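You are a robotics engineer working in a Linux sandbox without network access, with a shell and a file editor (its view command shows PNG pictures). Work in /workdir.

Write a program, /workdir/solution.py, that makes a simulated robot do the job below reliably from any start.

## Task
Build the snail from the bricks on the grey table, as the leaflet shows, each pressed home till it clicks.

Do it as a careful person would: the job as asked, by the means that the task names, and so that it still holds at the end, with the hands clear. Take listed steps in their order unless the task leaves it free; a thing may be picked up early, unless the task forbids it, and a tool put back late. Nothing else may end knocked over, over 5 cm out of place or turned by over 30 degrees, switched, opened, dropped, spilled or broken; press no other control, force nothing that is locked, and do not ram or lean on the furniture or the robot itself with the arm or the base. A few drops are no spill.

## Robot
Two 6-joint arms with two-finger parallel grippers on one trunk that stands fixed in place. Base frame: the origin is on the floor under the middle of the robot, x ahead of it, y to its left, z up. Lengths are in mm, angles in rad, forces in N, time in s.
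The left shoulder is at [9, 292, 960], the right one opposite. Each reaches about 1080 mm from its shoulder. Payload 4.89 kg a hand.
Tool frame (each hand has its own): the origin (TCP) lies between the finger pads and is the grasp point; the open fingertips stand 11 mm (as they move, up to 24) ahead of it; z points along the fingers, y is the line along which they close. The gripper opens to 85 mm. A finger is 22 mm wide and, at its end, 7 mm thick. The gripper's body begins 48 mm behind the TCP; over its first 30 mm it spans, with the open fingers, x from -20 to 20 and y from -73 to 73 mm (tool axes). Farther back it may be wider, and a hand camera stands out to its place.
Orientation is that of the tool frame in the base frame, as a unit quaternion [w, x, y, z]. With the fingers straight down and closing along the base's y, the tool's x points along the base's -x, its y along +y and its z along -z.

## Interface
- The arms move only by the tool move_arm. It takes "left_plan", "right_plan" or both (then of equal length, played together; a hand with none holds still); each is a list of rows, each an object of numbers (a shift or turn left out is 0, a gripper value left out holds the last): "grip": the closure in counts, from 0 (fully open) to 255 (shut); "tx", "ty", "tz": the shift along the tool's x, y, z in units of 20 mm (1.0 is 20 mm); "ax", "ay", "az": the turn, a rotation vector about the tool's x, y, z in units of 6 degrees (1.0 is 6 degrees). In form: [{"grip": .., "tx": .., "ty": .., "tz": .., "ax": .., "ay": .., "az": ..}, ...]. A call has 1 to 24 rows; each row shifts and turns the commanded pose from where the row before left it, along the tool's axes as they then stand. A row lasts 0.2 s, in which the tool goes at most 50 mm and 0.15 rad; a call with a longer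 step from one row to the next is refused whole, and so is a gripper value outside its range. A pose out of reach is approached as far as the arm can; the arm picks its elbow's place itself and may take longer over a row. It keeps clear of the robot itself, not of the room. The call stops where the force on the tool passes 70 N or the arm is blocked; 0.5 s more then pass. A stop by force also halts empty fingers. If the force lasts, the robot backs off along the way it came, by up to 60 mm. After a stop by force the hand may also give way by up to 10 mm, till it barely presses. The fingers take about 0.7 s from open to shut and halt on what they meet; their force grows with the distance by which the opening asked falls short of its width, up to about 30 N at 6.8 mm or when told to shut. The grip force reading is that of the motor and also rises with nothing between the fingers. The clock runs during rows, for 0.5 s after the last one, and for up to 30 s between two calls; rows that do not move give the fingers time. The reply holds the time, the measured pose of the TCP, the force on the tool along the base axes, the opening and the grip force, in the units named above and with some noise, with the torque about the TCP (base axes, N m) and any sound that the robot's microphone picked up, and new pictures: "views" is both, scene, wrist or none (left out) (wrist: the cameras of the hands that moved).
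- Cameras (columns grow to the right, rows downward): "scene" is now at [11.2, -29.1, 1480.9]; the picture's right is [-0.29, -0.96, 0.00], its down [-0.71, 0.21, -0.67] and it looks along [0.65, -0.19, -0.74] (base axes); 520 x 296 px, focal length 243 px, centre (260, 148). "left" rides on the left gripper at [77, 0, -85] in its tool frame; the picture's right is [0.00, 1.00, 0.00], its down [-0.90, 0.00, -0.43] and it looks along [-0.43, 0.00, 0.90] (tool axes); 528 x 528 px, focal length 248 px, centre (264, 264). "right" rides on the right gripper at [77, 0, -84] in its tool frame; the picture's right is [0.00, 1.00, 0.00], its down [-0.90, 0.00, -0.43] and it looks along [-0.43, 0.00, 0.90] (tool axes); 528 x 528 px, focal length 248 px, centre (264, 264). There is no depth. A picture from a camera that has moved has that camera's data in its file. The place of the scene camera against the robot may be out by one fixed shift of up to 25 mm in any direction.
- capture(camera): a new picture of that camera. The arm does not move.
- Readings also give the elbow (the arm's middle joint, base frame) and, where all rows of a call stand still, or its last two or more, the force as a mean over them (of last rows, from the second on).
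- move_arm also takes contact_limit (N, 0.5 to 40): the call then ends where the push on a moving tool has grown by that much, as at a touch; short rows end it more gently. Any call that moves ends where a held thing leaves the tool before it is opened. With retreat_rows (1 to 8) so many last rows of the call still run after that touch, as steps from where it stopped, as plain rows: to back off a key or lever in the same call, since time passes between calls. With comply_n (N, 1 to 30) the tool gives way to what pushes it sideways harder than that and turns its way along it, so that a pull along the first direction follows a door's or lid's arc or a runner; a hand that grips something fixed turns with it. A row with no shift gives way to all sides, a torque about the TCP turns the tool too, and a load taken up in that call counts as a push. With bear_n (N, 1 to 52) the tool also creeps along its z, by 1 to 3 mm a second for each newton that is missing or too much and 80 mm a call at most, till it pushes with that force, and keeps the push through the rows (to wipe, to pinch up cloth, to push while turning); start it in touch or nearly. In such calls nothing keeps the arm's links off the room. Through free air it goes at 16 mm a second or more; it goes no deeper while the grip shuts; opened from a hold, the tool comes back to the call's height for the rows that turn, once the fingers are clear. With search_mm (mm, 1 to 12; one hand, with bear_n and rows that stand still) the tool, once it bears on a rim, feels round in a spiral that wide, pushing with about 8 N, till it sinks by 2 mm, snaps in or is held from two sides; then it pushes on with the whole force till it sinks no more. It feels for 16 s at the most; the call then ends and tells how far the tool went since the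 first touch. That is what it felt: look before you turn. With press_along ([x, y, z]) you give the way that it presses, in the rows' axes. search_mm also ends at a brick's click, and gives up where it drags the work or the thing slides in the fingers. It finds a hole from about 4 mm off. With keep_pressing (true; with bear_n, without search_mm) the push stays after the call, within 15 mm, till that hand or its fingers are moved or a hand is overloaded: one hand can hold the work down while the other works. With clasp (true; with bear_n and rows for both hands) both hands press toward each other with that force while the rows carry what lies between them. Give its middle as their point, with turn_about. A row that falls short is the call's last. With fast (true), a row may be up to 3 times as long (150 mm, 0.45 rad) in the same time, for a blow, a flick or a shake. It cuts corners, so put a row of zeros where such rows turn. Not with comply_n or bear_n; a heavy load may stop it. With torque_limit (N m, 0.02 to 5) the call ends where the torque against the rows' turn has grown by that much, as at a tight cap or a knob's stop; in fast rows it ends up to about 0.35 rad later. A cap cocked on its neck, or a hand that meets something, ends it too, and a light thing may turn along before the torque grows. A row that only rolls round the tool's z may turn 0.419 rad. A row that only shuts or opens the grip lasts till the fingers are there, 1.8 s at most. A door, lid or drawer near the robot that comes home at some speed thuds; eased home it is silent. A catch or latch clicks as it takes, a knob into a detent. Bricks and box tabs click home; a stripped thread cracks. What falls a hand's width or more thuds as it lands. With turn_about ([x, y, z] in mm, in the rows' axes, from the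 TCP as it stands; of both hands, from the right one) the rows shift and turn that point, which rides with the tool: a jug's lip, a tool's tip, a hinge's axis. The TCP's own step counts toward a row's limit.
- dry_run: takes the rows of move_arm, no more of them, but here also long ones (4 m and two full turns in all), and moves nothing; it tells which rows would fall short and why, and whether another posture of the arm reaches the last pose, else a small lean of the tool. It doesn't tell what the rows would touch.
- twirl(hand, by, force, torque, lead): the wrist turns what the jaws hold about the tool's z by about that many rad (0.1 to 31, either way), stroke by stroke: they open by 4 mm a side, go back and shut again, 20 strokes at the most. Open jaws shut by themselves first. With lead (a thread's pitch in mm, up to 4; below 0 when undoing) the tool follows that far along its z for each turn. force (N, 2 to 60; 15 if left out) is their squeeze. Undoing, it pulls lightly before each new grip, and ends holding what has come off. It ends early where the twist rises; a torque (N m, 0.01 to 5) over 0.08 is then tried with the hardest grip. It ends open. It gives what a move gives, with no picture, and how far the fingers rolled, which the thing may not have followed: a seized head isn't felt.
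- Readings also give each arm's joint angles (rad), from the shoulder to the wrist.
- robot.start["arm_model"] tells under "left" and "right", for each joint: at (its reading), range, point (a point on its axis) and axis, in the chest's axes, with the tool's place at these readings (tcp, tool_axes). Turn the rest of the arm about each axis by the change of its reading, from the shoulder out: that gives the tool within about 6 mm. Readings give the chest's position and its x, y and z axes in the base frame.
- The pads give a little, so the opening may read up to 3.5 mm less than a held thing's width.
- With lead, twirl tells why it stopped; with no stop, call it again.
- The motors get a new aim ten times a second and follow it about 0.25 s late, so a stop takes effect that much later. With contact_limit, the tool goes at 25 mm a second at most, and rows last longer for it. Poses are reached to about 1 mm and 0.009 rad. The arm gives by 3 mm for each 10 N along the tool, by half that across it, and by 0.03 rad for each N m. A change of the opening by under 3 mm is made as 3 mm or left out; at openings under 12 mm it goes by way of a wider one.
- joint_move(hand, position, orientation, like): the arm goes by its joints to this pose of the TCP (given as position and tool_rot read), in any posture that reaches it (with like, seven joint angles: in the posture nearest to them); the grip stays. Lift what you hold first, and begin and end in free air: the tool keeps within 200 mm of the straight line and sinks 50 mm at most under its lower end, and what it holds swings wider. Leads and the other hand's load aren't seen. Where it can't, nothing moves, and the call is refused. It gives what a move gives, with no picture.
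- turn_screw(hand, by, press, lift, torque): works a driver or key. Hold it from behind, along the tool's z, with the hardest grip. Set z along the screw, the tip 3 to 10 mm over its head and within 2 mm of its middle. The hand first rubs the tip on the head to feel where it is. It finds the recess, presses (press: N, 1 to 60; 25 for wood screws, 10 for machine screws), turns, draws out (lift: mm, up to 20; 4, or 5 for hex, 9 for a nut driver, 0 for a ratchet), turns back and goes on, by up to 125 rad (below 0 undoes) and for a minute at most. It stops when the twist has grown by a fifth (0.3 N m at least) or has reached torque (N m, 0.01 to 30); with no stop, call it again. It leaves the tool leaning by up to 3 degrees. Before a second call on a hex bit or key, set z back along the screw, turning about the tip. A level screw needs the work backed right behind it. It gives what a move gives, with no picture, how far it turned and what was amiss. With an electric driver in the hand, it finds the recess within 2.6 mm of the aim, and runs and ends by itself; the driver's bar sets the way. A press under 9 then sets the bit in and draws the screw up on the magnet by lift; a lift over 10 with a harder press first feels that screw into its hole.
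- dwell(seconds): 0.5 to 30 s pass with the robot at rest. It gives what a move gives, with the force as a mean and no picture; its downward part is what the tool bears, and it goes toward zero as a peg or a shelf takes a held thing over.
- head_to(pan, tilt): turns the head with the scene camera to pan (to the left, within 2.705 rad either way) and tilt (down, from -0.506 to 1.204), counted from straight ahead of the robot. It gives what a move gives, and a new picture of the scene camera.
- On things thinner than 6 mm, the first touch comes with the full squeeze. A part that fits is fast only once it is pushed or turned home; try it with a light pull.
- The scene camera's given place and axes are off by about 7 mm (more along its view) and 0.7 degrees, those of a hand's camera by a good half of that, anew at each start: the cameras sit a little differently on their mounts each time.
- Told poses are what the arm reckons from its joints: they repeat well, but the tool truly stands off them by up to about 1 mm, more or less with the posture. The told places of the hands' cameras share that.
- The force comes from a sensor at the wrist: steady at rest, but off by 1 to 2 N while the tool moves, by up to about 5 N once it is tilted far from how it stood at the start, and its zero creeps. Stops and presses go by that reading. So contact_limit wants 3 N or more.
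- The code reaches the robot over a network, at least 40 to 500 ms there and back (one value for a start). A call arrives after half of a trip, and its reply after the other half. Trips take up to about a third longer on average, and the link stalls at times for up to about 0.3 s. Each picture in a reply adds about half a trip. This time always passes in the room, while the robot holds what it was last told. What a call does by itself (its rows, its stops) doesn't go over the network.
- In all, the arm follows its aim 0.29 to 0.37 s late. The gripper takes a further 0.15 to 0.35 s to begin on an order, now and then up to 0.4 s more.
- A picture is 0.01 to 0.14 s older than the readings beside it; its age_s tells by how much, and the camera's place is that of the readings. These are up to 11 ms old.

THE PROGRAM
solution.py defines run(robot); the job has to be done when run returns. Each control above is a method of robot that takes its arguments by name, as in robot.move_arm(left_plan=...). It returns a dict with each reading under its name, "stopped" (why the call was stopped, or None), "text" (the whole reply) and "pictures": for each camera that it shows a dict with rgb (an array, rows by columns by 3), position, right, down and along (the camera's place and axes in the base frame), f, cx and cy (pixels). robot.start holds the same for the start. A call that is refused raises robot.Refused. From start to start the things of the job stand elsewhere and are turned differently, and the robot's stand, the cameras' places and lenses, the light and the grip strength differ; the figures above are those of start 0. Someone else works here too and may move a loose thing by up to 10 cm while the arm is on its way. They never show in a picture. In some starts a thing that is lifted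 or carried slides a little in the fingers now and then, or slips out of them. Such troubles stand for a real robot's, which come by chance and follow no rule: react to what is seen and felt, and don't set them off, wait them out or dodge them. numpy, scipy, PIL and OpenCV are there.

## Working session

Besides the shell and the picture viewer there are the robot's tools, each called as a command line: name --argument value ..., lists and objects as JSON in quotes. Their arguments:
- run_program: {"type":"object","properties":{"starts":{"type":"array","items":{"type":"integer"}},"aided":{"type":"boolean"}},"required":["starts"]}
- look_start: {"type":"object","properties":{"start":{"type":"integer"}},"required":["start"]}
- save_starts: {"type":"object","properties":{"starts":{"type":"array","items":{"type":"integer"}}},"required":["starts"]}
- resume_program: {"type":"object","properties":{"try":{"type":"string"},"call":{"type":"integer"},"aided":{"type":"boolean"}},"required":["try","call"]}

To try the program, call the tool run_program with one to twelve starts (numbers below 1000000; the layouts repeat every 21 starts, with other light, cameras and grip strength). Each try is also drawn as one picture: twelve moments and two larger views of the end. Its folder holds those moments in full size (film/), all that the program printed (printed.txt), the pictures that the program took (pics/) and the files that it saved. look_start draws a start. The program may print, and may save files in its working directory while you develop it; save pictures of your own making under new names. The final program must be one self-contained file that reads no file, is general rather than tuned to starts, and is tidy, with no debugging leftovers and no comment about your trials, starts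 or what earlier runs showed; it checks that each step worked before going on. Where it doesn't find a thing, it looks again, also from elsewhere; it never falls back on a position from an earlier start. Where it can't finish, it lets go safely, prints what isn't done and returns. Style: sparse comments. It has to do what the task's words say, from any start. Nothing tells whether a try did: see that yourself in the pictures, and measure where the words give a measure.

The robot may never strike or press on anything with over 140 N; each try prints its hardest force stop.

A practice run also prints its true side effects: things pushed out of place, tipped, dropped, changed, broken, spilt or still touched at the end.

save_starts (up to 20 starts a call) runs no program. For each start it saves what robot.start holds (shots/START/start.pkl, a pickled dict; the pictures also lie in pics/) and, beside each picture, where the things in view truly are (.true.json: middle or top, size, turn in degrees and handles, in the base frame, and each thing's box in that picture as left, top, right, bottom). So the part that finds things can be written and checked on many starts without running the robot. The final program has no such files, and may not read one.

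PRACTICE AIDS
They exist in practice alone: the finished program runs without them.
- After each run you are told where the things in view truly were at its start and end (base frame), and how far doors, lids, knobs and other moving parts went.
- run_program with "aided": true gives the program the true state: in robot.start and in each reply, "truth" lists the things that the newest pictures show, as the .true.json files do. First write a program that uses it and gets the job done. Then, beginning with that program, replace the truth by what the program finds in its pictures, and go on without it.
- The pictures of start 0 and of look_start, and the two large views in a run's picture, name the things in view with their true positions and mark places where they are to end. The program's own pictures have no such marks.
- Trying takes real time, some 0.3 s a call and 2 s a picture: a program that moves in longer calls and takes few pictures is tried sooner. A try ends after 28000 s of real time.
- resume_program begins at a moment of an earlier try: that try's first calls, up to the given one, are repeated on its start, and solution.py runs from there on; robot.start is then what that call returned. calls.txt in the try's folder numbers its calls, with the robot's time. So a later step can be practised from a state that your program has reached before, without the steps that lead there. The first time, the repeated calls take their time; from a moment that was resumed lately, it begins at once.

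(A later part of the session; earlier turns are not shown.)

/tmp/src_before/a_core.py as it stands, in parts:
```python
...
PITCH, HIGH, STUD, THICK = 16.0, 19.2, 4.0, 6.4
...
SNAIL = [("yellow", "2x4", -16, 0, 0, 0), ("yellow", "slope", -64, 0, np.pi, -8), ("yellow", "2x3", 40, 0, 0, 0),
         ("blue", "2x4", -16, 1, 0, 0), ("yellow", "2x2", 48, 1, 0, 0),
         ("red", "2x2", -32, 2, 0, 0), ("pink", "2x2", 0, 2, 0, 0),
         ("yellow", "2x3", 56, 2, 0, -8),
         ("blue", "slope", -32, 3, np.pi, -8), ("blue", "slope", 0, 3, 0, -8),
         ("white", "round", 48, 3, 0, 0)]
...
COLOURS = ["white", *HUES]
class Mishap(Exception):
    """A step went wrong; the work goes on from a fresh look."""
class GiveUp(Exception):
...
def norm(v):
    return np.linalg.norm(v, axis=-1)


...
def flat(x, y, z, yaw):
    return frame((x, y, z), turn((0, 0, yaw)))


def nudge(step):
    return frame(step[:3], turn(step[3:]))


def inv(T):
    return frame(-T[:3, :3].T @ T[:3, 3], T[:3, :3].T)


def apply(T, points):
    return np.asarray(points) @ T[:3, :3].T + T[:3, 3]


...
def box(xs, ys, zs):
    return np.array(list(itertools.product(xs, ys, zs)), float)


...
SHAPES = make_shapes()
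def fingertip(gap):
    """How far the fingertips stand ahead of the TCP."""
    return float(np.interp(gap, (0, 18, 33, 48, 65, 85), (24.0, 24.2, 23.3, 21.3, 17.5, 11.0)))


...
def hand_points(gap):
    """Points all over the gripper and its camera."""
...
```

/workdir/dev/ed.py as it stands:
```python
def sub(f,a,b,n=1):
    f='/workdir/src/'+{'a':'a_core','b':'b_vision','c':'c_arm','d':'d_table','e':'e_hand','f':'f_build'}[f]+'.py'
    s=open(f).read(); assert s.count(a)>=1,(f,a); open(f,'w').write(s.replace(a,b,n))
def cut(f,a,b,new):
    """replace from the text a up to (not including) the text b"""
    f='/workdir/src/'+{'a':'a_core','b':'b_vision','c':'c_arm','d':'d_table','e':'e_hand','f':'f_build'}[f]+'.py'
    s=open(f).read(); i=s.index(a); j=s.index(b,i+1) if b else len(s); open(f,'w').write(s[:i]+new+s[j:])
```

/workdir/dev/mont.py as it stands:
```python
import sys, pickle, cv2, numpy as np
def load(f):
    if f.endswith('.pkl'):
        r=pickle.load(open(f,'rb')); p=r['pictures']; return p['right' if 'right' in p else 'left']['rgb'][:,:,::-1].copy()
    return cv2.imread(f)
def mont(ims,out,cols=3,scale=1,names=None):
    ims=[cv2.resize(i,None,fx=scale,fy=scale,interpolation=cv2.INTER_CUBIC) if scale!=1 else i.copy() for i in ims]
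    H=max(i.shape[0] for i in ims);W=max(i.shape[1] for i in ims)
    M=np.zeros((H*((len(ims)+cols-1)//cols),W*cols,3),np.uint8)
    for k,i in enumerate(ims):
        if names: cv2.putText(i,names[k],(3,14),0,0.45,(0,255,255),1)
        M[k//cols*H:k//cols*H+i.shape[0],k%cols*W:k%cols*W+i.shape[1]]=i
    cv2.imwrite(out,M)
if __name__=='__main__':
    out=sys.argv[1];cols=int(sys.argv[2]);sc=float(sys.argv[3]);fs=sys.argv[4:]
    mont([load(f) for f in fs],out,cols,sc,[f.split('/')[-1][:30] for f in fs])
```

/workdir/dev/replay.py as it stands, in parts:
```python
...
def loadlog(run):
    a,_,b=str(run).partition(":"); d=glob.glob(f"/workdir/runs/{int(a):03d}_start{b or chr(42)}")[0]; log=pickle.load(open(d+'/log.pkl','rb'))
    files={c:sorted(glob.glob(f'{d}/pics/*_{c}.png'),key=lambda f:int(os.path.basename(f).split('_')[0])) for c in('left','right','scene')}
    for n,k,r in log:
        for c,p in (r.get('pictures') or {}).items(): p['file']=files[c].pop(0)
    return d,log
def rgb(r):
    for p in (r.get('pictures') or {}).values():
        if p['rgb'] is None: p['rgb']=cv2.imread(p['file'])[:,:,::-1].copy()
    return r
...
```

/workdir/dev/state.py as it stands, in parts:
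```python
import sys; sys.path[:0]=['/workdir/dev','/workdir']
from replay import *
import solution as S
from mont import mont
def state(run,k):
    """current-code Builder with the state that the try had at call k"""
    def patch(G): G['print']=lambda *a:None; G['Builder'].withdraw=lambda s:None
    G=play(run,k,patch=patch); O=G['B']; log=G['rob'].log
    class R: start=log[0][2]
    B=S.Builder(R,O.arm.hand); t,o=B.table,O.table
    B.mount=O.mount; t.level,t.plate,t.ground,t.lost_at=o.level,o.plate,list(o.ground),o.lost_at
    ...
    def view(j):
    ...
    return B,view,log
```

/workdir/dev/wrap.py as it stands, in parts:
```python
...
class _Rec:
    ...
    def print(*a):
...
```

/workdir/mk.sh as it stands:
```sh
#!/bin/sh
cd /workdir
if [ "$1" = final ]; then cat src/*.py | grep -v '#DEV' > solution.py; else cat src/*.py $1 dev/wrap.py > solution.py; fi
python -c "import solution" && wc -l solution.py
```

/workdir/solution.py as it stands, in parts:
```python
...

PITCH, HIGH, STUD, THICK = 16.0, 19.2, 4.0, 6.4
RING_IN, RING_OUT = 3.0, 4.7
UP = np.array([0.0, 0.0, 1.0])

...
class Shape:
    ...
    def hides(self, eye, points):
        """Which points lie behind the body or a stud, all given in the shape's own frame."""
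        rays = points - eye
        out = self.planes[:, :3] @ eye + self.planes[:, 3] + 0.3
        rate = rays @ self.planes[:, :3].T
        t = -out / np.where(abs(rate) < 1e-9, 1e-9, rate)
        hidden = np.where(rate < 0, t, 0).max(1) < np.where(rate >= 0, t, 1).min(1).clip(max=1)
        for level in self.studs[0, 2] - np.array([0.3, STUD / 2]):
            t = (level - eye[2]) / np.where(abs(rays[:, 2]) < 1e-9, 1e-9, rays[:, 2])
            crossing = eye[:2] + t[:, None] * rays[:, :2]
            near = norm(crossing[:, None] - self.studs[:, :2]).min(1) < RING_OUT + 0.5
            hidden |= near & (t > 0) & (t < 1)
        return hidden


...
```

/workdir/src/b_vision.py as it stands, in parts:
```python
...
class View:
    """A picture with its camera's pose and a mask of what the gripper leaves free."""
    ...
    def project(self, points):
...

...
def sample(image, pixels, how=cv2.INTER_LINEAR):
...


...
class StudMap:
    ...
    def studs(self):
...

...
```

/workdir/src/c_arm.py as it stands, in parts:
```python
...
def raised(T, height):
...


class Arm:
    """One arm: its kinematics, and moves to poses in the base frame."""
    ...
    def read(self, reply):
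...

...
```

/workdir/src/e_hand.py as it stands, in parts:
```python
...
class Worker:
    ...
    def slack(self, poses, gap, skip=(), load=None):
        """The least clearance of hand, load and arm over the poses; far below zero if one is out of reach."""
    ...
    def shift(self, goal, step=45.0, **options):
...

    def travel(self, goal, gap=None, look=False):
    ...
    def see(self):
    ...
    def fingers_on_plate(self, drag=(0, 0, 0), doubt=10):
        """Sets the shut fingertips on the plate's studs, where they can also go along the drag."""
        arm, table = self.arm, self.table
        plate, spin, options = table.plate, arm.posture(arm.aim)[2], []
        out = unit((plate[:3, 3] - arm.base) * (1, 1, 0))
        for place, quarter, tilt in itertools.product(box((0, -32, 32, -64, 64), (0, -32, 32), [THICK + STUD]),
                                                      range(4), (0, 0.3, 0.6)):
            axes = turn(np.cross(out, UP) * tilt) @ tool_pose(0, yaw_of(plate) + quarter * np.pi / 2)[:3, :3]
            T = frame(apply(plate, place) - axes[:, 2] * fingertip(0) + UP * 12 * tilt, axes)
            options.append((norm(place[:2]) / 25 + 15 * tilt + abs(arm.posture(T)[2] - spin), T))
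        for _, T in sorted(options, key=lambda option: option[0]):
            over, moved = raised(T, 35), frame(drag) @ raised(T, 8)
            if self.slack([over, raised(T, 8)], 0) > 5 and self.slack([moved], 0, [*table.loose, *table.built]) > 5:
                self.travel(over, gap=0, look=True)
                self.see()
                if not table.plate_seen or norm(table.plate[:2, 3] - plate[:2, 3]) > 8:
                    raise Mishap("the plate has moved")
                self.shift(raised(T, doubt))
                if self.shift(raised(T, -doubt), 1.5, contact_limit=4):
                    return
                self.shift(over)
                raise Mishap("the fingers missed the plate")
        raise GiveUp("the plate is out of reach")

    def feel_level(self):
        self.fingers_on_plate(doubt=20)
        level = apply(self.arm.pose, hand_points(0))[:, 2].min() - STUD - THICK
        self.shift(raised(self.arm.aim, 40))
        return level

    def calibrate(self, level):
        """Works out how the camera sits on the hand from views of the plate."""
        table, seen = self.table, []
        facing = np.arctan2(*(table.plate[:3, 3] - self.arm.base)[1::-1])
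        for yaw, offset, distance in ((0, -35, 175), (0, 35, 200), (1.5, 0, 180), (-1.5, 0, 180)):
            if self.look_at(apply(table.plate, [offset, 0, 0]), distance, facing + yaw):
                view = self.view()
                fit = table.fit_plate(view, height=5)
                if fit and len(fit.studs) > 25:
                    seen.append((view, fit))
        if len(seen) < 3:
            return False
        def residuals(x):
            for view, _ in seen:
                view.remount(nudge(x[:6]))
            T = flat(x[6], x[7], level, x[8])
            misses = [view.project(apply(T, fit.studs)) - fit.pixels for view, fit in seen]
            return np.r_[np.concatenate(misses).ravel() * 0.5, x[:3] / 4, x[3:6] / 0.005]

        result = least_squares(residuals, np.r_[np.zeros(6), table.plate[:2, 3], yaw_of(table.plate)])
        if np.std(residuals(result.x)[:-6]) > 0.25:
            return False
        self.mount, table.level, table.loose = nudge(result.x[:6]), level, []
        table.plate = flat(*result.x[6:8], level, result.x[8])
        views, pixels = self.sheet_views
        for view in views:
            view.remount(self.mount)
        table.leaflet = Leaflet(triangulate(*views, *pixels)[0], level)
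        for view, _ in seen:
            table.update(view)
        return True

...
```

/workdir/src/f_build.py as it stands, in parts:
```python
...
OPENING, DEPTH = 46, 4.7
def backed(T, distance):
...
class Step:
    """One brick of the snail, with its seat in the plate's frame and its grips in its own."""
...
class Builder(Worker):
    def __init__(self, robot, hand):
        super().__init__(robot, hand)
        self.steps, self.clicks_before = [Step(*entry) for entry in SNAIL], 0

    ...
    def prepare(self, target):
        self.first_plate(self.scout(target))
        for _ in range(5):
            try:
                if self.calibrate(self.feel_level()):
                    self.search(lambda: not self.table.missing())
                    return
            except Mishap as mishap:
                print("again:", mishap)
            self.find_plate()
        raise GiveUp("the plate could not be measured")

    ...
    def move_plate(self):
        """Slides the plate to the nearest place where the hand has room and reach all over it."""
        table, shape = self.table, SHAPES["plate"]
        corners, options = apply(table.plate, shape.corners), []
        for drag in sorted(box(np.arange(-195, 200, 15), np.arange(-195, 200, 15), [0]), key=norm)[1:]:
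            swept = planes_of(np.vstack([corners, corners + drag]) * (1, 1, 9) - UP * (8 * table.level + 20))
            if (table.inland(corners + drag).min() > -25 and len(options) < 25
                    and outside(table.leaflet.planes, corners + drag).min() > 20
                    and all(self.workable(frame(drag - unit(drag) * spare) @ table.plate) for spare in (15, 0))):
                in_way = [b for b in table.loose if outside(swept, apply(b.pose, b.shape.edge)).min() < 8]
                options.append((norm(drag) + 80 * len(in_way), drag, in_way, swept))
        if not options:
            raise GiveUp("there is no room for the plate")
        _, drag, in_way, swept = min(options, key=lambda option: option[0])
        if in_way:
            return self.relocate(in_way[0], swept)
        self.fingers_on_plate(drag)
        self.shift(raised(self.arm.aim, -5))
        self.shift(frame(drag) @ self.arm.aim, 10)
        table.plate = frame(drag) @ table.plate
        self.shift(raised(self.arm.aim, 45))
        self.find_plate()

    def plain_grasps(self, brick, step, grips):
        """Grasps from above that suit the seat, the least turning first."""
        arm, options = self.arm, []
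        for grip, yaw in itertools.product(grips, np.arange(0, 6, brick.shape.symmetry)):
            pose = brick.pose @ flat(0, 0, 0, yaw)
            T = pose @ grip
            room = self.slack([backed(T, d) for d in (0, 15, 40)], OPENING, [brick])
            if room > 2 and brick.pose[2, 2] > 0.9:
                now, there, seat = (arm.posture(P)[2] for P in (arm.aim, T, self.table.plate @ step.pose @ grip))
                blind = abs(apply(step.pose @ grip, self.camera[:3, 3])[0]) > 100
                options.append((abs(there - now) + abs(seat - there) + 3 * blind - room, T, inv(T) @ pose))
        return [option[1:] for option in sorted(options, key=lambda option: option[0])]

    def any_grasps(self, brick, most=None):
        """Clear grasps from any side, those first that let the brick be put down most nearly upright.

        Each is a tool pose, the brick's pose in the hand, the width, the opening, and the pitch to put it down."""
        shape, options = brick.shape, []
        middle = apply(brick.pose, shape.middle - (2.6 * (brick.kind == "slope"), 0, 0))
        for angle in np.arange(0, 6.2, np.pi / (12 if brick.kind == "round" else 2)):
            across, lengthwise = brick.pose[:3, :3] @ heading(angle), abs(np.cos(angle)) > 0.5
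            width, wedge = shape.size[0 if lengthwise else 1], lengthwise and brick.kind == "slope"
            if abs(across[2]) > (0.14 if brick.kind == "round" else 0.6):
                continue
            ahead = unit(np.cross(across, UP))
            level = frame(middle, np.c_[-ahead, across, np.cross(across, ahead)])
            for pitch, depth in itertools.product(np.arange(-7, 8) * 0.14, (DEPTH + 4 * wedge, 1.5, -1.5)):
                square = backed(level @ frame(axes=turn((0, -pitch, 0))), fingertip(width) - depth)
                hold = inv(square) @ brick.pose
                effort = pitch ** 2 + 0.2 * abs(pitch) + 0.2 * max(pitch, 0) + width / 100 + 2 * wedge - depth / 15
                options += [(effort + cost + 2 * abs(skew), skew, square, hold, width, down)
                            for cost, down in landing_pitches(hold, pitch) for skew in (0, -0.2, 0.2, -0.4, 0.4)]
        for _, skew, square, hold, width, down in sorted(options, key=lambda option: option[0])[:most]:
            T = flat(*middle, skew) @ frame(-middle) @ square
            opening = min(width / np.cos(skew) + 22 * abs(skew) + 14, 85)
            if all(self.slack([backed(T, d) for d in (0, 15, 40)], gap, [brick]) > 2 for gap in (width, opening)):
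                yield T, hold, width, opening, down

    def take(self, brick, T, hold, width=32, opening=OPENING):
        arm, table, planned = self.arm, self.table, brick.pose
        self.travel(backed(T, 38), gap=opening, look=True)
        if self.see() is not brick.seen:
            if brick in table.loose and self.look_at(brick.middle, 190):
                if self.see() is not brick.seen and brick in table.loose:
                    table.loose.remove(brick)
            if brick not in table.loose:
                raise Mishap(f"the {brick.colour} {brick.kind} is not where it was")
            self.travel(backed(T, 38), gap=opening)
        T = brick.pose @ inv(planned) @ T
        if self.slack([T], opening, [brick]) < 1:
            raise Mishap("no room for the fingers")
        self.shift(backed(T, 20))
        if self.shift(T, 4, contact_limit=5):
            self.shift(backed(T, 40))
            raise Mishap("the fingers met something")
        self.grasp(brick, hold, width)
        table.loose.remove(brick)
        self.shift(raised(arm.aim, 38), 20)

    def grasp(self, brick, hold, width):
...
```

```bash
cd /workdir && awk '$1<=70' runs/017_start23/full.txt | cut -c1-170; python dev/replay.py calls 17:23 26 66 | cut -c1-110; cat > /tmp/y.py <<'E'
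import sys; sys.path[:0]=['/workdir/dev']
from replay import *
d,log=loadlog('17:23')
for k in range(20,66):
    s=[(x['name'][:8],x['centre'],x['yaw'],x['tilt']) for x in log[k][2].get('truth',[]) if ('yellow two-by-four' in x['name'] or 'plate' in x['name'])]
    if s and log[k][2].get('pictures'): print(k,s)
E
python /tmp/y.py
```

```text
5 again: the plate has moved
20  level 729.46 mount [  2.8  -10.59   4.29] leaflet 180 [ 848.5  -196.74  729.46] -48.1 213.0 16.1 [] 52.0
20  take yellow 2x4 52.0
26    hold [-0.02  0.47  0.07] [ 0.17 -0.11 -0.43]
28    hold [-0.07 -0.1   0.03] [-0.01 -0.23 -0.15]
29    hover (([ 0.36, -0.35,  6.34]), (0.65))
30    press False (([ 0.06, -0.65,  4.14]), (0.8)) [-0.4, 0.4, 1.8]
30    measure False True (([-0.03, -0.49,  4.08]), (0.64))
31    wiggle False 4.2 (([0.99, 0.37, 4.18]), (1.14))
32    hold [ 0.03 -0.03  0.39] [ 0.18  0.17 -0.08]
33    hover (([-0.2 , -0.42,  5.96]), (0.49))
34    press False (([-0.36, -0.28,  4.17]), (0.49)) [0.3, 0.0, 0.4]
34    measure False True (([ 0.04, -0.16,  4.05]), (0.2))
35    wiggle False 3.8 (([1.34, 0.04, 3.75]), (1.36))
39    top False 11.2 [-0.8, 0.1, 4.8]
41    measure False True False
41 again: the yellow 2x4 left its seat
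59    identify yellow 1.18 ('2x4', ([ 772.48, -302.9 ,  749.02]), (0.99))
59  take yellow 2x4 140.1
63 again: the fingers met something
65  take yellow 2x4 150.5
69 again: the fingers met something
26 move 7 [763.5, -290.6, 804.2] 31.7 [0.0, 0.1, -0.6]   PIC
27 move 1 [765.1, -290.9, 797.5] 31.7 [-0.1, 0.5, -0.1]   
28 move 7 5 [764.9, -291.0, 778.3] 31.7 [0.1, -0.2, -0.3]   PIC
29 move 1 [764.9, -290.8, 776.1] 31.7 [0.1, 0.5, 0.5]   
30 move 13 14 [764.6, -291.1, 773.9] 31.7 [-0.4, 0.4, 1.8]  ght hand): the force on the tool changed by as muc
31 move 24 14 [765.7, -290.3, 774.0] 31.7 [0.2, -0.2, 0.2]  ight hand): the force on the tool changed by as mu
32 move 2 [764.7, -289.8, 779.2] 31.7 [0.1, 0.2, 0.0]   PIC
33 move 1 [765.6, -290.2, 775.9] 31.7 [0.2, 0.5, -0.1]   
34 move 13 14 [765.4, -290.2, 774.1] 31.7 [0.3, 0.0, 0.4]  ght hand): the force on the tool changed by as muc 
35 move 24 14 [766.7, -290.0, 773.8] 31.7 [0.1, 0.1, 0.5]  ight hand): the force on the tool changed by as mu 
36 move 1 g 117 [766.7, -290.1, 773.8] 46.5 [-0.1, -0.1, -0.1]   
37 move 1 [764.9, -289.1, 799.8] 46.5 [0.1, 0.2, -0.4]   
38 move 1 g 255 [765.0, -289.1, 799.6] 0.0 [0.3, 0.2, 0.0]   
39 move 17 34 [766.7, -288.1, 794.5] 0.0 [-0.8, 0.1, 4.8]  ight hand): the force on the tool changed by as mu 
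40 move 1 [765.6, -289.9, 794.9] 0.0 [0.7, 1.0, 0.9]   
41 move 2 g 117 [765.5, -289.5, 793.7] 45.9 [0.4, 0.2, -0.4]   PIC
42 move 1 [766.2, -289.8, 818.6] 45.9 [0.0, 0.7, -0.4]   
43 move 3 g 0 [743.1, -313.8, 857.3] 85.1 [0.4, 0.3, -0.4]   PIC
44 move 3 g 0 [700.2, -304.2, 863.0] 85.1 [0.6, -0.2, 0.0]   PIC
45 move 5 g 0 [599.0, -198.3, 862.4] 85.1 [0.2, 0.0, -0.3]   PIC
46 move 5 g 0 [506.5, -82.8, 862.4] 85.1 [0.2, 0.0, -0.3]   PIC
47 move 5 g 0 [417.4, 44.6, 862.7] 85.1 [0.4, 0.3, 0.3]   PIC
48 move 18 g 0 [825.6, -451.9, 860.7] 85.1 [0.2, 0.3, -0.1]   PIC
49 move 6 g 0 [939.2, -578.3, 860.8] 85.1 [0.2, -0.1, -0.5]   PIC
50 move 5 g 0 [992.9, -690.1, 835.1] 85.1 [0.4, 1.1, 0.9]   PIC
51 move 4 g 0 [1068.6, -606.1, 809.6] 85.1 [1.2, 0.9, 1.3]   PIC
52 move 5 g 0 [1010.4, -495.6, 853.1] 85.1 [0.7, -0.2, 0.8]   PIC
53 move 17 g 0 [613.1, 3.8, 861.1] 85.1 [0.4, 0.1, 0.1]   PIC
54 move 6 g 0 [499.5, 129.4, 862.1] 85.1 [0.5, 0.3, -0.3]   PIC
55 move 15 g 0 [749.9, -345.9, 853.0] 85.1 [0.3, 0.4, -0.3]   PIC
56 move 5 g 0 [627.5, -275.9, 846.8] 85.1 [0.1, 0.4, 0.3]   PIC
57 move 8 g 0 [863.8, -417.2, 847.5] 85.1 [-0.3, 0.3, -0.2]   PIC
58 move 5 g 0 [907.5, -355.6, 847.9] 85.1 [-0.1, 0.1, -0.2]   PIC
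59 move 9 g 0 [745.9, -446.9, 846.6] 85.1 [0.4, 0.2, -0.3]   PIC
60 move 8 g 117 [771.3, -297.0, 805.5] 45.9 [0.2, 0.0, 0.1]   PIC
61 move 1 [771.8, -300.3, 787.4] 45.9 [0.4, 0.7, 0.3]   
62 move 6 5 [772.7, -301.6, 774.5] 45.9 [0.3, -0.1, 1.4]  ght hand): the force on the tool changed by as muc 
63 move 1 [770.7, -299.0, 807.6] 45.9 [0.2, 0.6, -1.1]   
64 move 1 [770.2, -298.9, 832.4] 45.9 [0.2, -0.2, -0.6]   
65 move 3 g 0 [832.9, -286.6, 857.3] 85.1 [0.2, -0.3, -0.5]   PIC
20 [('green ba', [780.0, -286.0, 745.0], -163.0, 0), ('yellow t', [951.0, -425.0, 752.0], 34.0, 0)]
21 [('green ba', [780.0, -286.0, 745.0], -163.0, 0), ('yellow t', [951.0, -425.0, 752.0], 34.0, 0)]
26 [('green ba', [780.0, -286.0, 745.0], -163.0, 0), ('yellow t', [764.0, -290.0, 793.0], 17.0, 0)]
28 [('green ba', [780.0, -286.0, 745.0], -163.0, 0), ('yellow t', [765.0, -291.0, 767.0], 17.0, 0)]
30 [('green ba', [780.0, -286.0, 745.0], -163.0, 0), ('yellow t', [765.0, -291.0, 762.0], 18.0, 0)]
31 [('green ba', [781.0, -285.0, 745.0], -162.0, 0), ('yellow t', [766.0, -290.0, 762.0], 18.0, 0)]
32 [('green ba', [781.0, -285.0, 745.0], -162.0, 0), ('yellow t', [765.0, -290.0, 768.0], 18.0, 0)]
34 [('green ba', [781.0, -285.0, 745.0], -162.0, 0), ('yellow t', [766.0, -290.0, 762.0], 18.0, 0)]
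35 [('green ba', [782.0, -285.0, 745.0], -162.0, 0), ('yellow t', [767.0, -290.0, 762.0], 18.0, 0)]
41 [('green ba', [789.0, -300.0, 745.0], -163.0, 0), ('yellow t', [773.0, -304.0, 760.0], 17.0, 6)]
43 [('green ba', [789.0, -300.0, 745.0], -163.0, 0), ('yellow t', [773.0, -304.0, 760.0], 17.0, 6)]
44 [('green ba', [789.0, -300.0, 745.0], -163.0, 0), ('yellow t', [773.0, -304.0, 760.0], 17.0, 6)]
45 [('green ba', [789.0, -300.0, 745.0], -163.0, 0), ('yellow t', [773.0, -304.0, 760.0], 17.0, 6)]
46 [('green ba', [789.0, -300.0, 745.0], -163.0, 0), ('yellow t', [773.0, -304.0, 760.0], 17.0, 6)]
47 [('green ba', [789.0, -300.0, 745.0], -163.0, 0), ('yellow t', [773.0, -304.0, 760.0], 17.0, 6)]
48 [('green ba', [789.0, -300.0, 745.0], -163.0, 0), ('yellow t', [773.0, -304.0, 760.0], 17.0, 6)]
49 [('green ba', [789.0, -300.0, 745.0], -163.0, 0), ('yellow t', [773.0, -304.0, 760.0], 17.0, 6)]
50 [('green ba', [789.0, -300.0, 745.0], -163.0, 0), ('yellow t', [773.0, -304.0, 760.0], 17.0, 6)]
51 [('green ba', [789.0, -300.0, 745.0], -163.0, 0), ('yellow t', [773.0, -304.0, 760.0], 17.0, 6)]
52 [('green ba', [789.0, -300.0, 745.0], -163.0, 0), ('yellow t', [773.0, -304.0, 760.0], 17.0, 6)]
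53 [('green ba', [789.0, -300.0, 745.0], -163.0, 0), ('yellow t', [773.0, -304.0, 760.0], 17.0, 6)]
54 [('green ba', [789.0, -300.0, 745.0], -163.0, 0), ('yellow t', [773.0, -304.0, 760.0], 17.0, 6)]
55 [('green ba', [789.0, -300.0, 745.0], -163.0, 0), ('yellow t', [773.0, -304.0, 760.0], 17.0, 6)]
56 [('green ba', [789.0, -300.0, 745.0], -163.0, 0), ('yellow t', [773.0, -304.0, 760.0], 17.0, 6)]
57 [('green ba', [789.0, -300.0, 745.0], -163.0, 0), ('yellow t', [773.0, -304.0, 760.0], 17.0, 6)]
58 [('green ba', [789.0, -300.0, 745.0], -163.0, 0), ('yellow t', [773.0, -304.0, 760.0], 17.0, 6)]
59 [('green ba', [789.0, -300.0, 745.0], -163.0, 0), ('yellow t', [773.0, -304.0, 760.0], 17.0, 6)]
60 [('green ba', [789.0, -300.0, 745.0], -163.0, 0), ('yellow t', [773.0, -304.0, 760.0], 17.0, 6)]
65 [('green ba', [789.0, -300.0, 745.0], -163.0, 0), ('yellow t', [773.0, -304.0, 760.0], 17.0, 6)]
```

```bash
cd /workdir && python dev/replay.py calls 17:23 1 20 | cut -c1-110; cat > /tmp/y.py <<'E'
import sys; sys.path[:0]=['/workdir/dev']
from replay import *
d,log=loadlog('17:23')
for k in range(0,20):
    s=[(x['name'][:8],x['centre'],x['yaw'],x['tilt']) for x in log[k][2].get('truth',[]) if ('plate' in x['name'])]
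    if s: print(k,s,log[k][2]['time_s'])
E
python /tmp/y.py; grep -h " level" runs/01[2-7]*/full.txt | cut -c1-60 | awk '{print $3,$5,$6,$7,$8}' | tr '\n' ';'
```

```text
1 move 7 [330.3, 129.7, 1249.9] 85.1 [0.3, -0.4, -0.4]   
2 move 7 [453.8, -485.1, 1026.5] 85.1 [1.3, 0.5, 1.4]   PIC
3 move 4 [428.8, -388.0, 1026.4] 85.1 [1.6, 0.0, 1.6]   PIC
4 move 12 g 0 [815.1, -317.6, 867.9] 85.1 [0.3, 0.2, 0.1]   PIC
5 move 5 g 255 [786.9, -344.2, 806.9] 0.0 [0.4, 0.1, 0.5]   PIC
6 move 3 g 0 [832.8, -330.3, 865.7] 85.1 [0.1, -0.3, 0.2]   PIC
7 move 3 g 255 [787.7, -348.4, 807.5] 0.0 [0.2, 0.2, -0.2]   PIC
8 move 1 [787.7, -348.5, 792.7] 0.0 [0.4, 0.6, -0.1]   
9 move 24 4 [787.8, -348.2, 763.9] 0.0 [0.4, 0.2, 0.5]  ight hand): the force on the tool changed by as mu 
10 move 1 [787.6, -348.3, 802.8] 0.0 [0.2, 0.3, -0.1]   
11 move 3 g 0 [807.8, -353.4, 826.4] 85.1 [0.1, 0.0, 0.0]   PIC
12 move 3 g 0 [870.6, -333.0, 850.6] 85.1 [-0.1, 0.1, -0.8]   PIC
13 move 12 g 0 [787.9, -296.3, 830.8] 85.1 [0.3, 0.2, -0.1]   PIC
14 move 23 g 0 [796.3, -400.1, 831.1] 85.1 [0.1, 0.6, -0.4]   PIC
15 move 4 g 0 [865.1, -462.6, 862.5] 85.1 [0.0, -0.3, 0.6]   PIC
16 move 5 g 0 [954.8, -586.1, 862.7] 85.1 [0.1, 0.6, 0.2]   PIC
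17 move 5 g 0 [1007.2, -698.5, 843.8] 85.1 [1.2, 1.0, 0.8]   PIC
18 move 13 g 0 [751.9, -336.4, 861.5] 85.1 [0.3, 0.1, -0.2]   PIC
19 move 6 g 0 [638.6, -209.9, 862.2] 85.1 [0.4, 0.4, -0.1]   PIC
0 [('green ba', [781.0, -348.0, 745.0], -163.0, 0)] 0.0
1 [('green ba', [781.0, -348.0, 745.0], -163.0, 0)] 2.1
2 [('green ba', [781.0, -348.0, 745.0], -163.0, 0)] 4.2
3 [('green ba', [781.0, -348.0, 745.0], -163.0, 0)] 5.8
4 [('green ba', [781.0, -348.0, 745.0], -163.0, 0)] 10.2
5 [('green ba', [781.0, -348.0, 745.0], -163.0, 0)] 12.8
6 [('green ba', [781.0, -348.0, 745.0], -163.0, 0)] 14.7
7 [('green ba', [781.0, -348.0, 745.0], -163.0, 0)] 17.1
8 [('green ba', [780.0, -289.0, 745.0], -163.0, 0)] 18.4
9 [('green ba', [780.0, -286.0, 745.0], -163.0, 0)] 23.3
10 [('green ba', [780.0, -286.0, 745.0], -163.0, 0)] 24.2
11 [('green ba', [780.0, -286.0, 745.0], -163.0, 0)] 25.5
12 [('green ba', [780.0, -286.0, 745.0], -163.0, 0)] 27.3
13 [('green ba', [780.0, -286.0, 745.0], -163.0, 0)] 30.7
14 [('green ba', [780.0, -286.0, 745.0], -163.0, 0)] 36.4
15 [('green ba', [780.0, -286.0, 745.0], -163.0, 0)] 39.1
16 [('green ba', [780.0, -286.0, 745.0], -163.0, 0)] 41.5
17 [('green ba', [780.0, -286.0, 745.0], -163.0, 0)] 43.5
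18 [('green ba', [780.0, -286.0, 745.0], -163.0, 0)] 47.1
19 [('green ba', [780.0, -286.0, 745.0], -163.0, 0)] 49.5
739.87 [-6.07 2.03 1.85] leaflet;739.97 [-0.76 -2.19 -4.77] leaflet;740.22 [ 3.71 -0.67 2.34];739.86 [1.33 4.53 2.21] leaflet;740.25 [1.31 0.42 8.77] leaflet;740.07 [0.47 3.19 1.06] leaflet;739.86 [-2.73 5. 1.07] leaflet;739.64 [ 0.79 -0.12 3.46];739.82 [-1.88 -0.99 1.15] leaflet;739.78 [ 2.51 -2.66 5.28];739.75 [-1.61 -0. -1.92] leaflet;739.88 [-1.84 -0.24 -3.61] leaflet;739.86 [0.96 5.72 2.56] leaflet;739.83 [4.24 0.56 8.04] leaflet;740.05 [-4.21 -4.91 0.42] leaflet;739.56 [2.15 1.29 3.76] leaflet;739.64 [-1.65 1.28 0.63] leaflet;739.87 [-3.83 -0.71 3.24] leaflet;739.77 [ 1.58 1.29 -3.5;739.88 [ 2.51 -5.83 -4.87];739.97 [-2.91 1.38 -3.51] leaflet;739.64 [0.38 2.11 2.37] leaflet;739.72 [ 3.93 -2.91 3.39];740.58 [-2.61 -2.24 -5.03] leaflet;739.17 [ 1.31 0.3 -3.56];740.14 [ 2.48 1.93 -8.62];740.07 [ 2.34 -1.76 3.15];739.98 [-1.04 -0.67 3.8 ];740.12 [ 0.84 -1.38 4.43];740.37 [ 1.75 -0.36 -4.53];740.35 [ 3.78 -0.6 2.46];739.56 [ 1.73 1.08 -3.58];739.7 [ 2.49 -5.88 -4.76];740.14 [-2.71 1.31 -3.64] leaflet;740.07 [ 2.37 -1.86 3.23];740.47 [ 3.56 -0.7 2.39];729.46 [ 2.8 -10.59 4.29];740.85 [ 2.42 0.17 -8.61];739.46 [ 0.33 0.18 -0.81];
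```

```bash
cd /workdir && python - <<'E'
import sys; sys.path.insert(0,'dev')
from ed import *
cut('e','                self.travel(over, gap=0, look=True)','        raise GiveUp("the plate is out of reach")','''                self.travel(over, gap=0)
                if self.shift(raised(T, -doubt), 1.5, contact_limit=4, look=True) and self.green_at_fingertips():
                    return
                self.shift(over)
                raise Mishap("the fingers missed the plate")
''')
sub('e','''    def feel_level(self):''','''    def green_at_fingertips(self):
        view = self.view()
        for side in (-1, 1):
            points = apply(self.arm.pose, box(np.arange(0, 13), side * np.arange(9, 15), [fingertip(0)]))
            colours = sample(view.colour, view.project(points), cv2.INTER_NEAREST)
            print("   green", (colours == COLOURS.index("green")).mean())  #DEV
            if (colours == COLOURS.index("green")).mean() < 0.3:
                return False
        return True

    def feel_level(self):''')
sub('f','''        self.fingers_on_plate(drag)
''','''        planned = table.plate
        self.fingers_on_plate(drag)
        self.see()
        if not table.plate_seen or norm(table.plate[:2, 3] - planned[:2, 3]) > 8:
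            raise Mishap("the plate has moved")
''')
sub('f','''self.steps, self.clicks_before = [Step(*entry) for entry in SNAIL], 0''','''self.steps, self.clicks_before, self.failed_grasps = [Step(*entry) for entry in SNAIL], 0, []''')
sub('f','''    def plain_grasps(self''','''    def room_to_grasp(self, brick, T, gap):
        if any(norm(T[:3, 3] - F[:3, 3]) < 4 and abs(T[:3, 1] @ F[:3, 1]) > 0.95 for F in self.failed_grasps):
            return 0.0
        return self.slack([backed(T, d) for d in (0, 15, 40)], gap, [brick])

    def plain_grasps(self''')
sub('f','room = self.slack([backed(T, d) for d in (0, 15, 40)], OPENING, [brick])','room = self.room_to_grasp(brick, T, OPENING)')
sub('f','if all(self.slack([backed(T, d) for d in (0, 15, 40)], gap, [brick]) > 2 for gap in (width, opening)):','if all(self.room_to_grasp(brick, T, gap) > 2 for gap in (width, opening)):')
sub('f','''        self.shift(backed(T, 20))
        if self.shift(T, 4''','''        self.failed_grasps.append(T)
        self.shift(backed(T, 20))
        if self.shift(T, 4''')
sub('f','''        self.grasp(brick, hold, width)
        table.loose.remove(brick)
''','''        self.grasp(brick, hold, width)
        self.failed_grasps.clear()
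        table.loose.remove(brick)
''')
E
./mk.sh; cat > /tmp/y.py <<'E'
import sys; sys.path[:0]=['/workdir/dev']
from state import *
S.print=print
ims=[]
for run,ks in (('17:23',[30]),):
    pass
for run in ('17:23','17:12','17:35','17:36','15:21','15:26','15:28','15:30','15:31','15:34'):
    d,log=loadlog(run)
    k=[k for k,l in enumerate(log) if l[2].get('pictures') and l[0]=='move_arm' and min(l[2]['left_finger_gap'],l[2]['right_finger_gap'])<3][0]
    r=rgb(log[k][2]); h=list(r['pictures'])[0]
    class R: start=log[0][2]
    a=S.Arm(R,h); a.read(r); v=S.View(r['pictures'][h],tool=a.pose,gap=0)
    im=v.rgb[:,:,::-1].astype(np.uint8).copy(); out=[]
    for side in (-1,1):
        P=v.project(S.apply(a.pose,S.box(np.arange(0,13),side*np.arange(9,15),[24.])))
        out.append((S.sample(v.colour,P,cv2.INTER_NEAREST)==4).mean().round(2))
        cv2.polylines(im,[cv2.convexHull(P.astype(np.int32))],True,(0,0,255))
    print(run,k,out); ims.append(im[220:420,164:364])
mont(ims,'/workdir/pics/m1.png',5,1.2)
E
python /tmp/y.py
```

```text
1705 solution.py
17:23 5 [np.float64(1.0), np.float64(1.0)]
17:12 5 [np.float64(0.73), np.float64(1.0)]
17:35 5 [np.float64(0.65), np.float64(0.88)]
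17:36 5 [np.float64(0.82), np.float64(0.86)]
15:21 5 [np.float64(1.0), np.float64(0.74)]
15:26 5 [np.float64(0.65), np.float64(0.72)]
15:28 5 [np.float64(0.9), np.float64(1.0)]
15:30 5 [np.float64(0.78), np.float64(0.94)]
15:31 5 [np.float64(0.4), np.float64(0.05)]
15:34 5 [np.float64(1.0), np.float64(0.21)]
```

View /workdir/pics/m1.png

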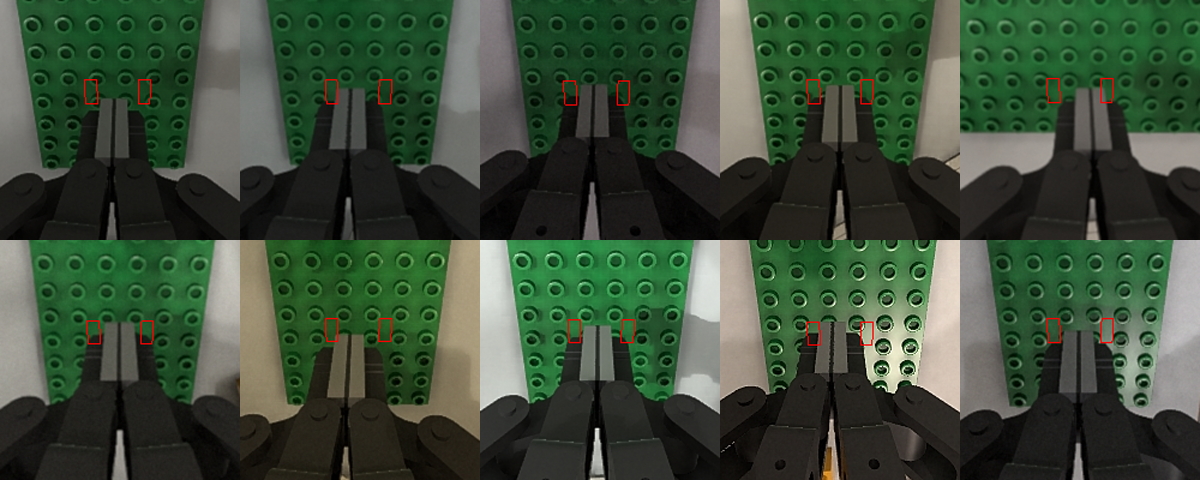

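```bash
cd /workdir && python - <<'E'
import sys; sys.path.insert(0,'dev')
from ed import *
sub('e','contact_limit=4, look=True) and self.green_at_fingertips():','contact_limit=4):')
cut('e','    def green_at_fingertips','        facing = np.arctan2(*(table.plate','''    def touch_plate(self):
        self.fingers_on_plate(doubt=20)
        points = apply(self.arm.pose, hand_points(0))
        self.shift(raised(self.arm.aim, 40))
        return points[points[:, 2].argmin()]

    def calibrate(self, touch):
        """Works out how the camera sits on the hand from views of the plate and a touch on its studs."""
        table, seen, level = self.table, [], touch[2] - STUD - THICK
''')
sub('e','''        if np.std(residuals(result.x)[:-6]) > 0.25:
            return False
        self.mount, table.level, table.loose = nudge(result.x[:6]), level, []
        table.plate = flat(*result.x[6:8], level, result.x[8])
''','''        plate = flat(*result.x[6:8], level, result.x[8])
        missed = (abs(apply(inv(plate), touch)[:2]) > SHAPES["plate"].studs.max(0)[:2] + 8).any()
        if missed or np.std(residuals(result.x)[:-6]) > 0.25:
            return False
        self.mount, table.level, table.plate, table.loose = nudge(result.x[:6]), level, plate, []
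''')
sub('f','self.calibrate(self.feel_level())','self.calibrate(self.touch_plate())')
E
./mk.sh; sed -n '/def fingers_on_plate/,/def examine/p' src/e_hand.py
```

```text
1696 solution.py
    def fingers_on_plate(self, drag=(0, 0, 0), doubt=10):
        """Sets the shut fingertips on the plate's studs, where they can also go along the drag."""
        arm, table = self.arm, self.table
        plate, spin, options = table.plate, arm.posture(arm.aim)[2], []
        out = unit((plate[:3, 3] - arm.base) * (1, 1, 0))
        for place, quarter, tilt in itertools.product(box((0, -32, 32, -64, 64), (0, -32, 32), [THICK + STUD]),
                                                      range(4), (0, 0.3, 0.6)):
            axes = turn(np.cross(out, UP) * tilt) @ tool_pose(0, yaw_of(plate) + quarter * np.pi / 2)[:3, :3]
            T = frame(apply(plate, place) - axes[:, 2] * fingertip(0) + UP * 12 * tilt, axes)
            options.append((norm(place[:2]) / 25 + 15 * tilt + abs(arm.posture(T)[2] - spin), T))
        for _, T in sorted(options, key=lambda option: option[0]):
            over, moved = raised(T, 35), frame(drag) @ raised(T, 8)
            if self.slack([over, raised(T, 8)], 0) > 5 and self.slack([moved], 0, [*table.loose, *table.built]) > 5:
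                self.travel(over, gap=0)
                if self.shift(raised(T, -doubt), 1.5, contact_limit=4):
                    return
                self.shift(over)
                raise Mishap("the fingers missed the plate")
        raise GiveUp("the plate is out of reach")

    def touch_plate(self):
        self.fingers_on_plate(doubt=20)
        points = apply(self.arm.pose, hand_points(0))
        self.shift(raised(self.arm.aim, 40))
        return points[points[:, 2].argmin()]

    def calibrate(self, touch):
        """Works out how the camera sits on the hand from views of the plate and a touch on its studs."""
        table, seen, level = self.table, [], touch[2] - STUD - THICK
        facing = np.arctan2(*(table.plate[:3, 3] - self.arm.base)[1::-1])
        for yaw, offset, distance in ((0, -35, 175), (0, 35, 200), (1.5, 0, 180), (-1.5, 0, 180)):
            if self.look_at(apply(table.plate, [offset, 0, 0]), distance, facing + yaw):
                view = self.view()
                fit = table.fit_plate(view, height=5)
                if fit and len(fit.studs) > 25:
                    seen.append((view, fit))
        if len(seen) < 3:
            return False

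        def residuals(x):
            for view, _ in seen:
                view.remount(nudge(x[:6]))
            T = flat(x[6], x[7], level, x[8])
            misses = [view.project(apply(T, fit.studs)) - fit.pixels for view, fit in seen]
            return np.r_[np.concatenate(misses).ravel() * 0.5, x[:3] / 4, x[3:6] / 0.005]

        result = least_squares(residuals, np.r_[np.zeros(6), table.plate[:2, 3], yaw_of(table.plate)])
        plate = flat(*result.x[6:8], level, result.x[8])
        missed = (abs(apply(inv(plate), touch)[:2]) > SHAPES["plate"].studs.max(0)[:2] + 8).any()
        if missed or np.std(residuals(result.x)[:-6]) > 0.25:
            return False
        self.mount, table.level, table.plate, table.loose = nudge(result.x[:6]), level, plate, []
        views, pixels = self.sheet_views
        for view in views:
            view.remount(self.mount)
        table.leaflet = Leaflet(triangulate(*views, *pixels)[0], level)
        for view, _ in seen:
            table.update(view)
        return True

    def examine(self, colour, place):
```

```bash
cd /workdir && python - <<'E'
import sys; sys.path.insert(0,'dev')
from ed import *
sub('e','''        return points[points[:, 2].argmin()]''','''        return np.r_[points[points[:, 2] < points[:, 2].min() + 1, :2].mean(0), points[:, 2].min()]''')
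sub('e','studs.max(0)[:2] + 8).any()','studs.max(0)[:2] + 4).any()')
sub('a','RING_IN, RING_OUT = 3.0, 4.7\n','')
sub('a','PITCH, HIGH, STUD, THICK = 16.0, 19.2, 4.0, 6.4','PITCH, HIGH, STUD, STUD_RADIUS, THICK = 16.0, 19.2, 4.0, 4.7, 6.4')
sub('a','RING_OUT + 0.5','STUD_RADIUS + 0.5')
E
./mk.sh final; python -m pyflakes solution.py 2>&1 | head; python -m pycodestyle --max-line-length=120 solution.py 2>&1 | head; awk 'length>120{print FILENAME": "FNR": "length}' solution.py; ./mk.sh
```

```text
1650 solution.py
python3.13: No module named pyflakes
python3.13: No module named pycodestyle
solution.py: 467: 121
1695 solution.py
```

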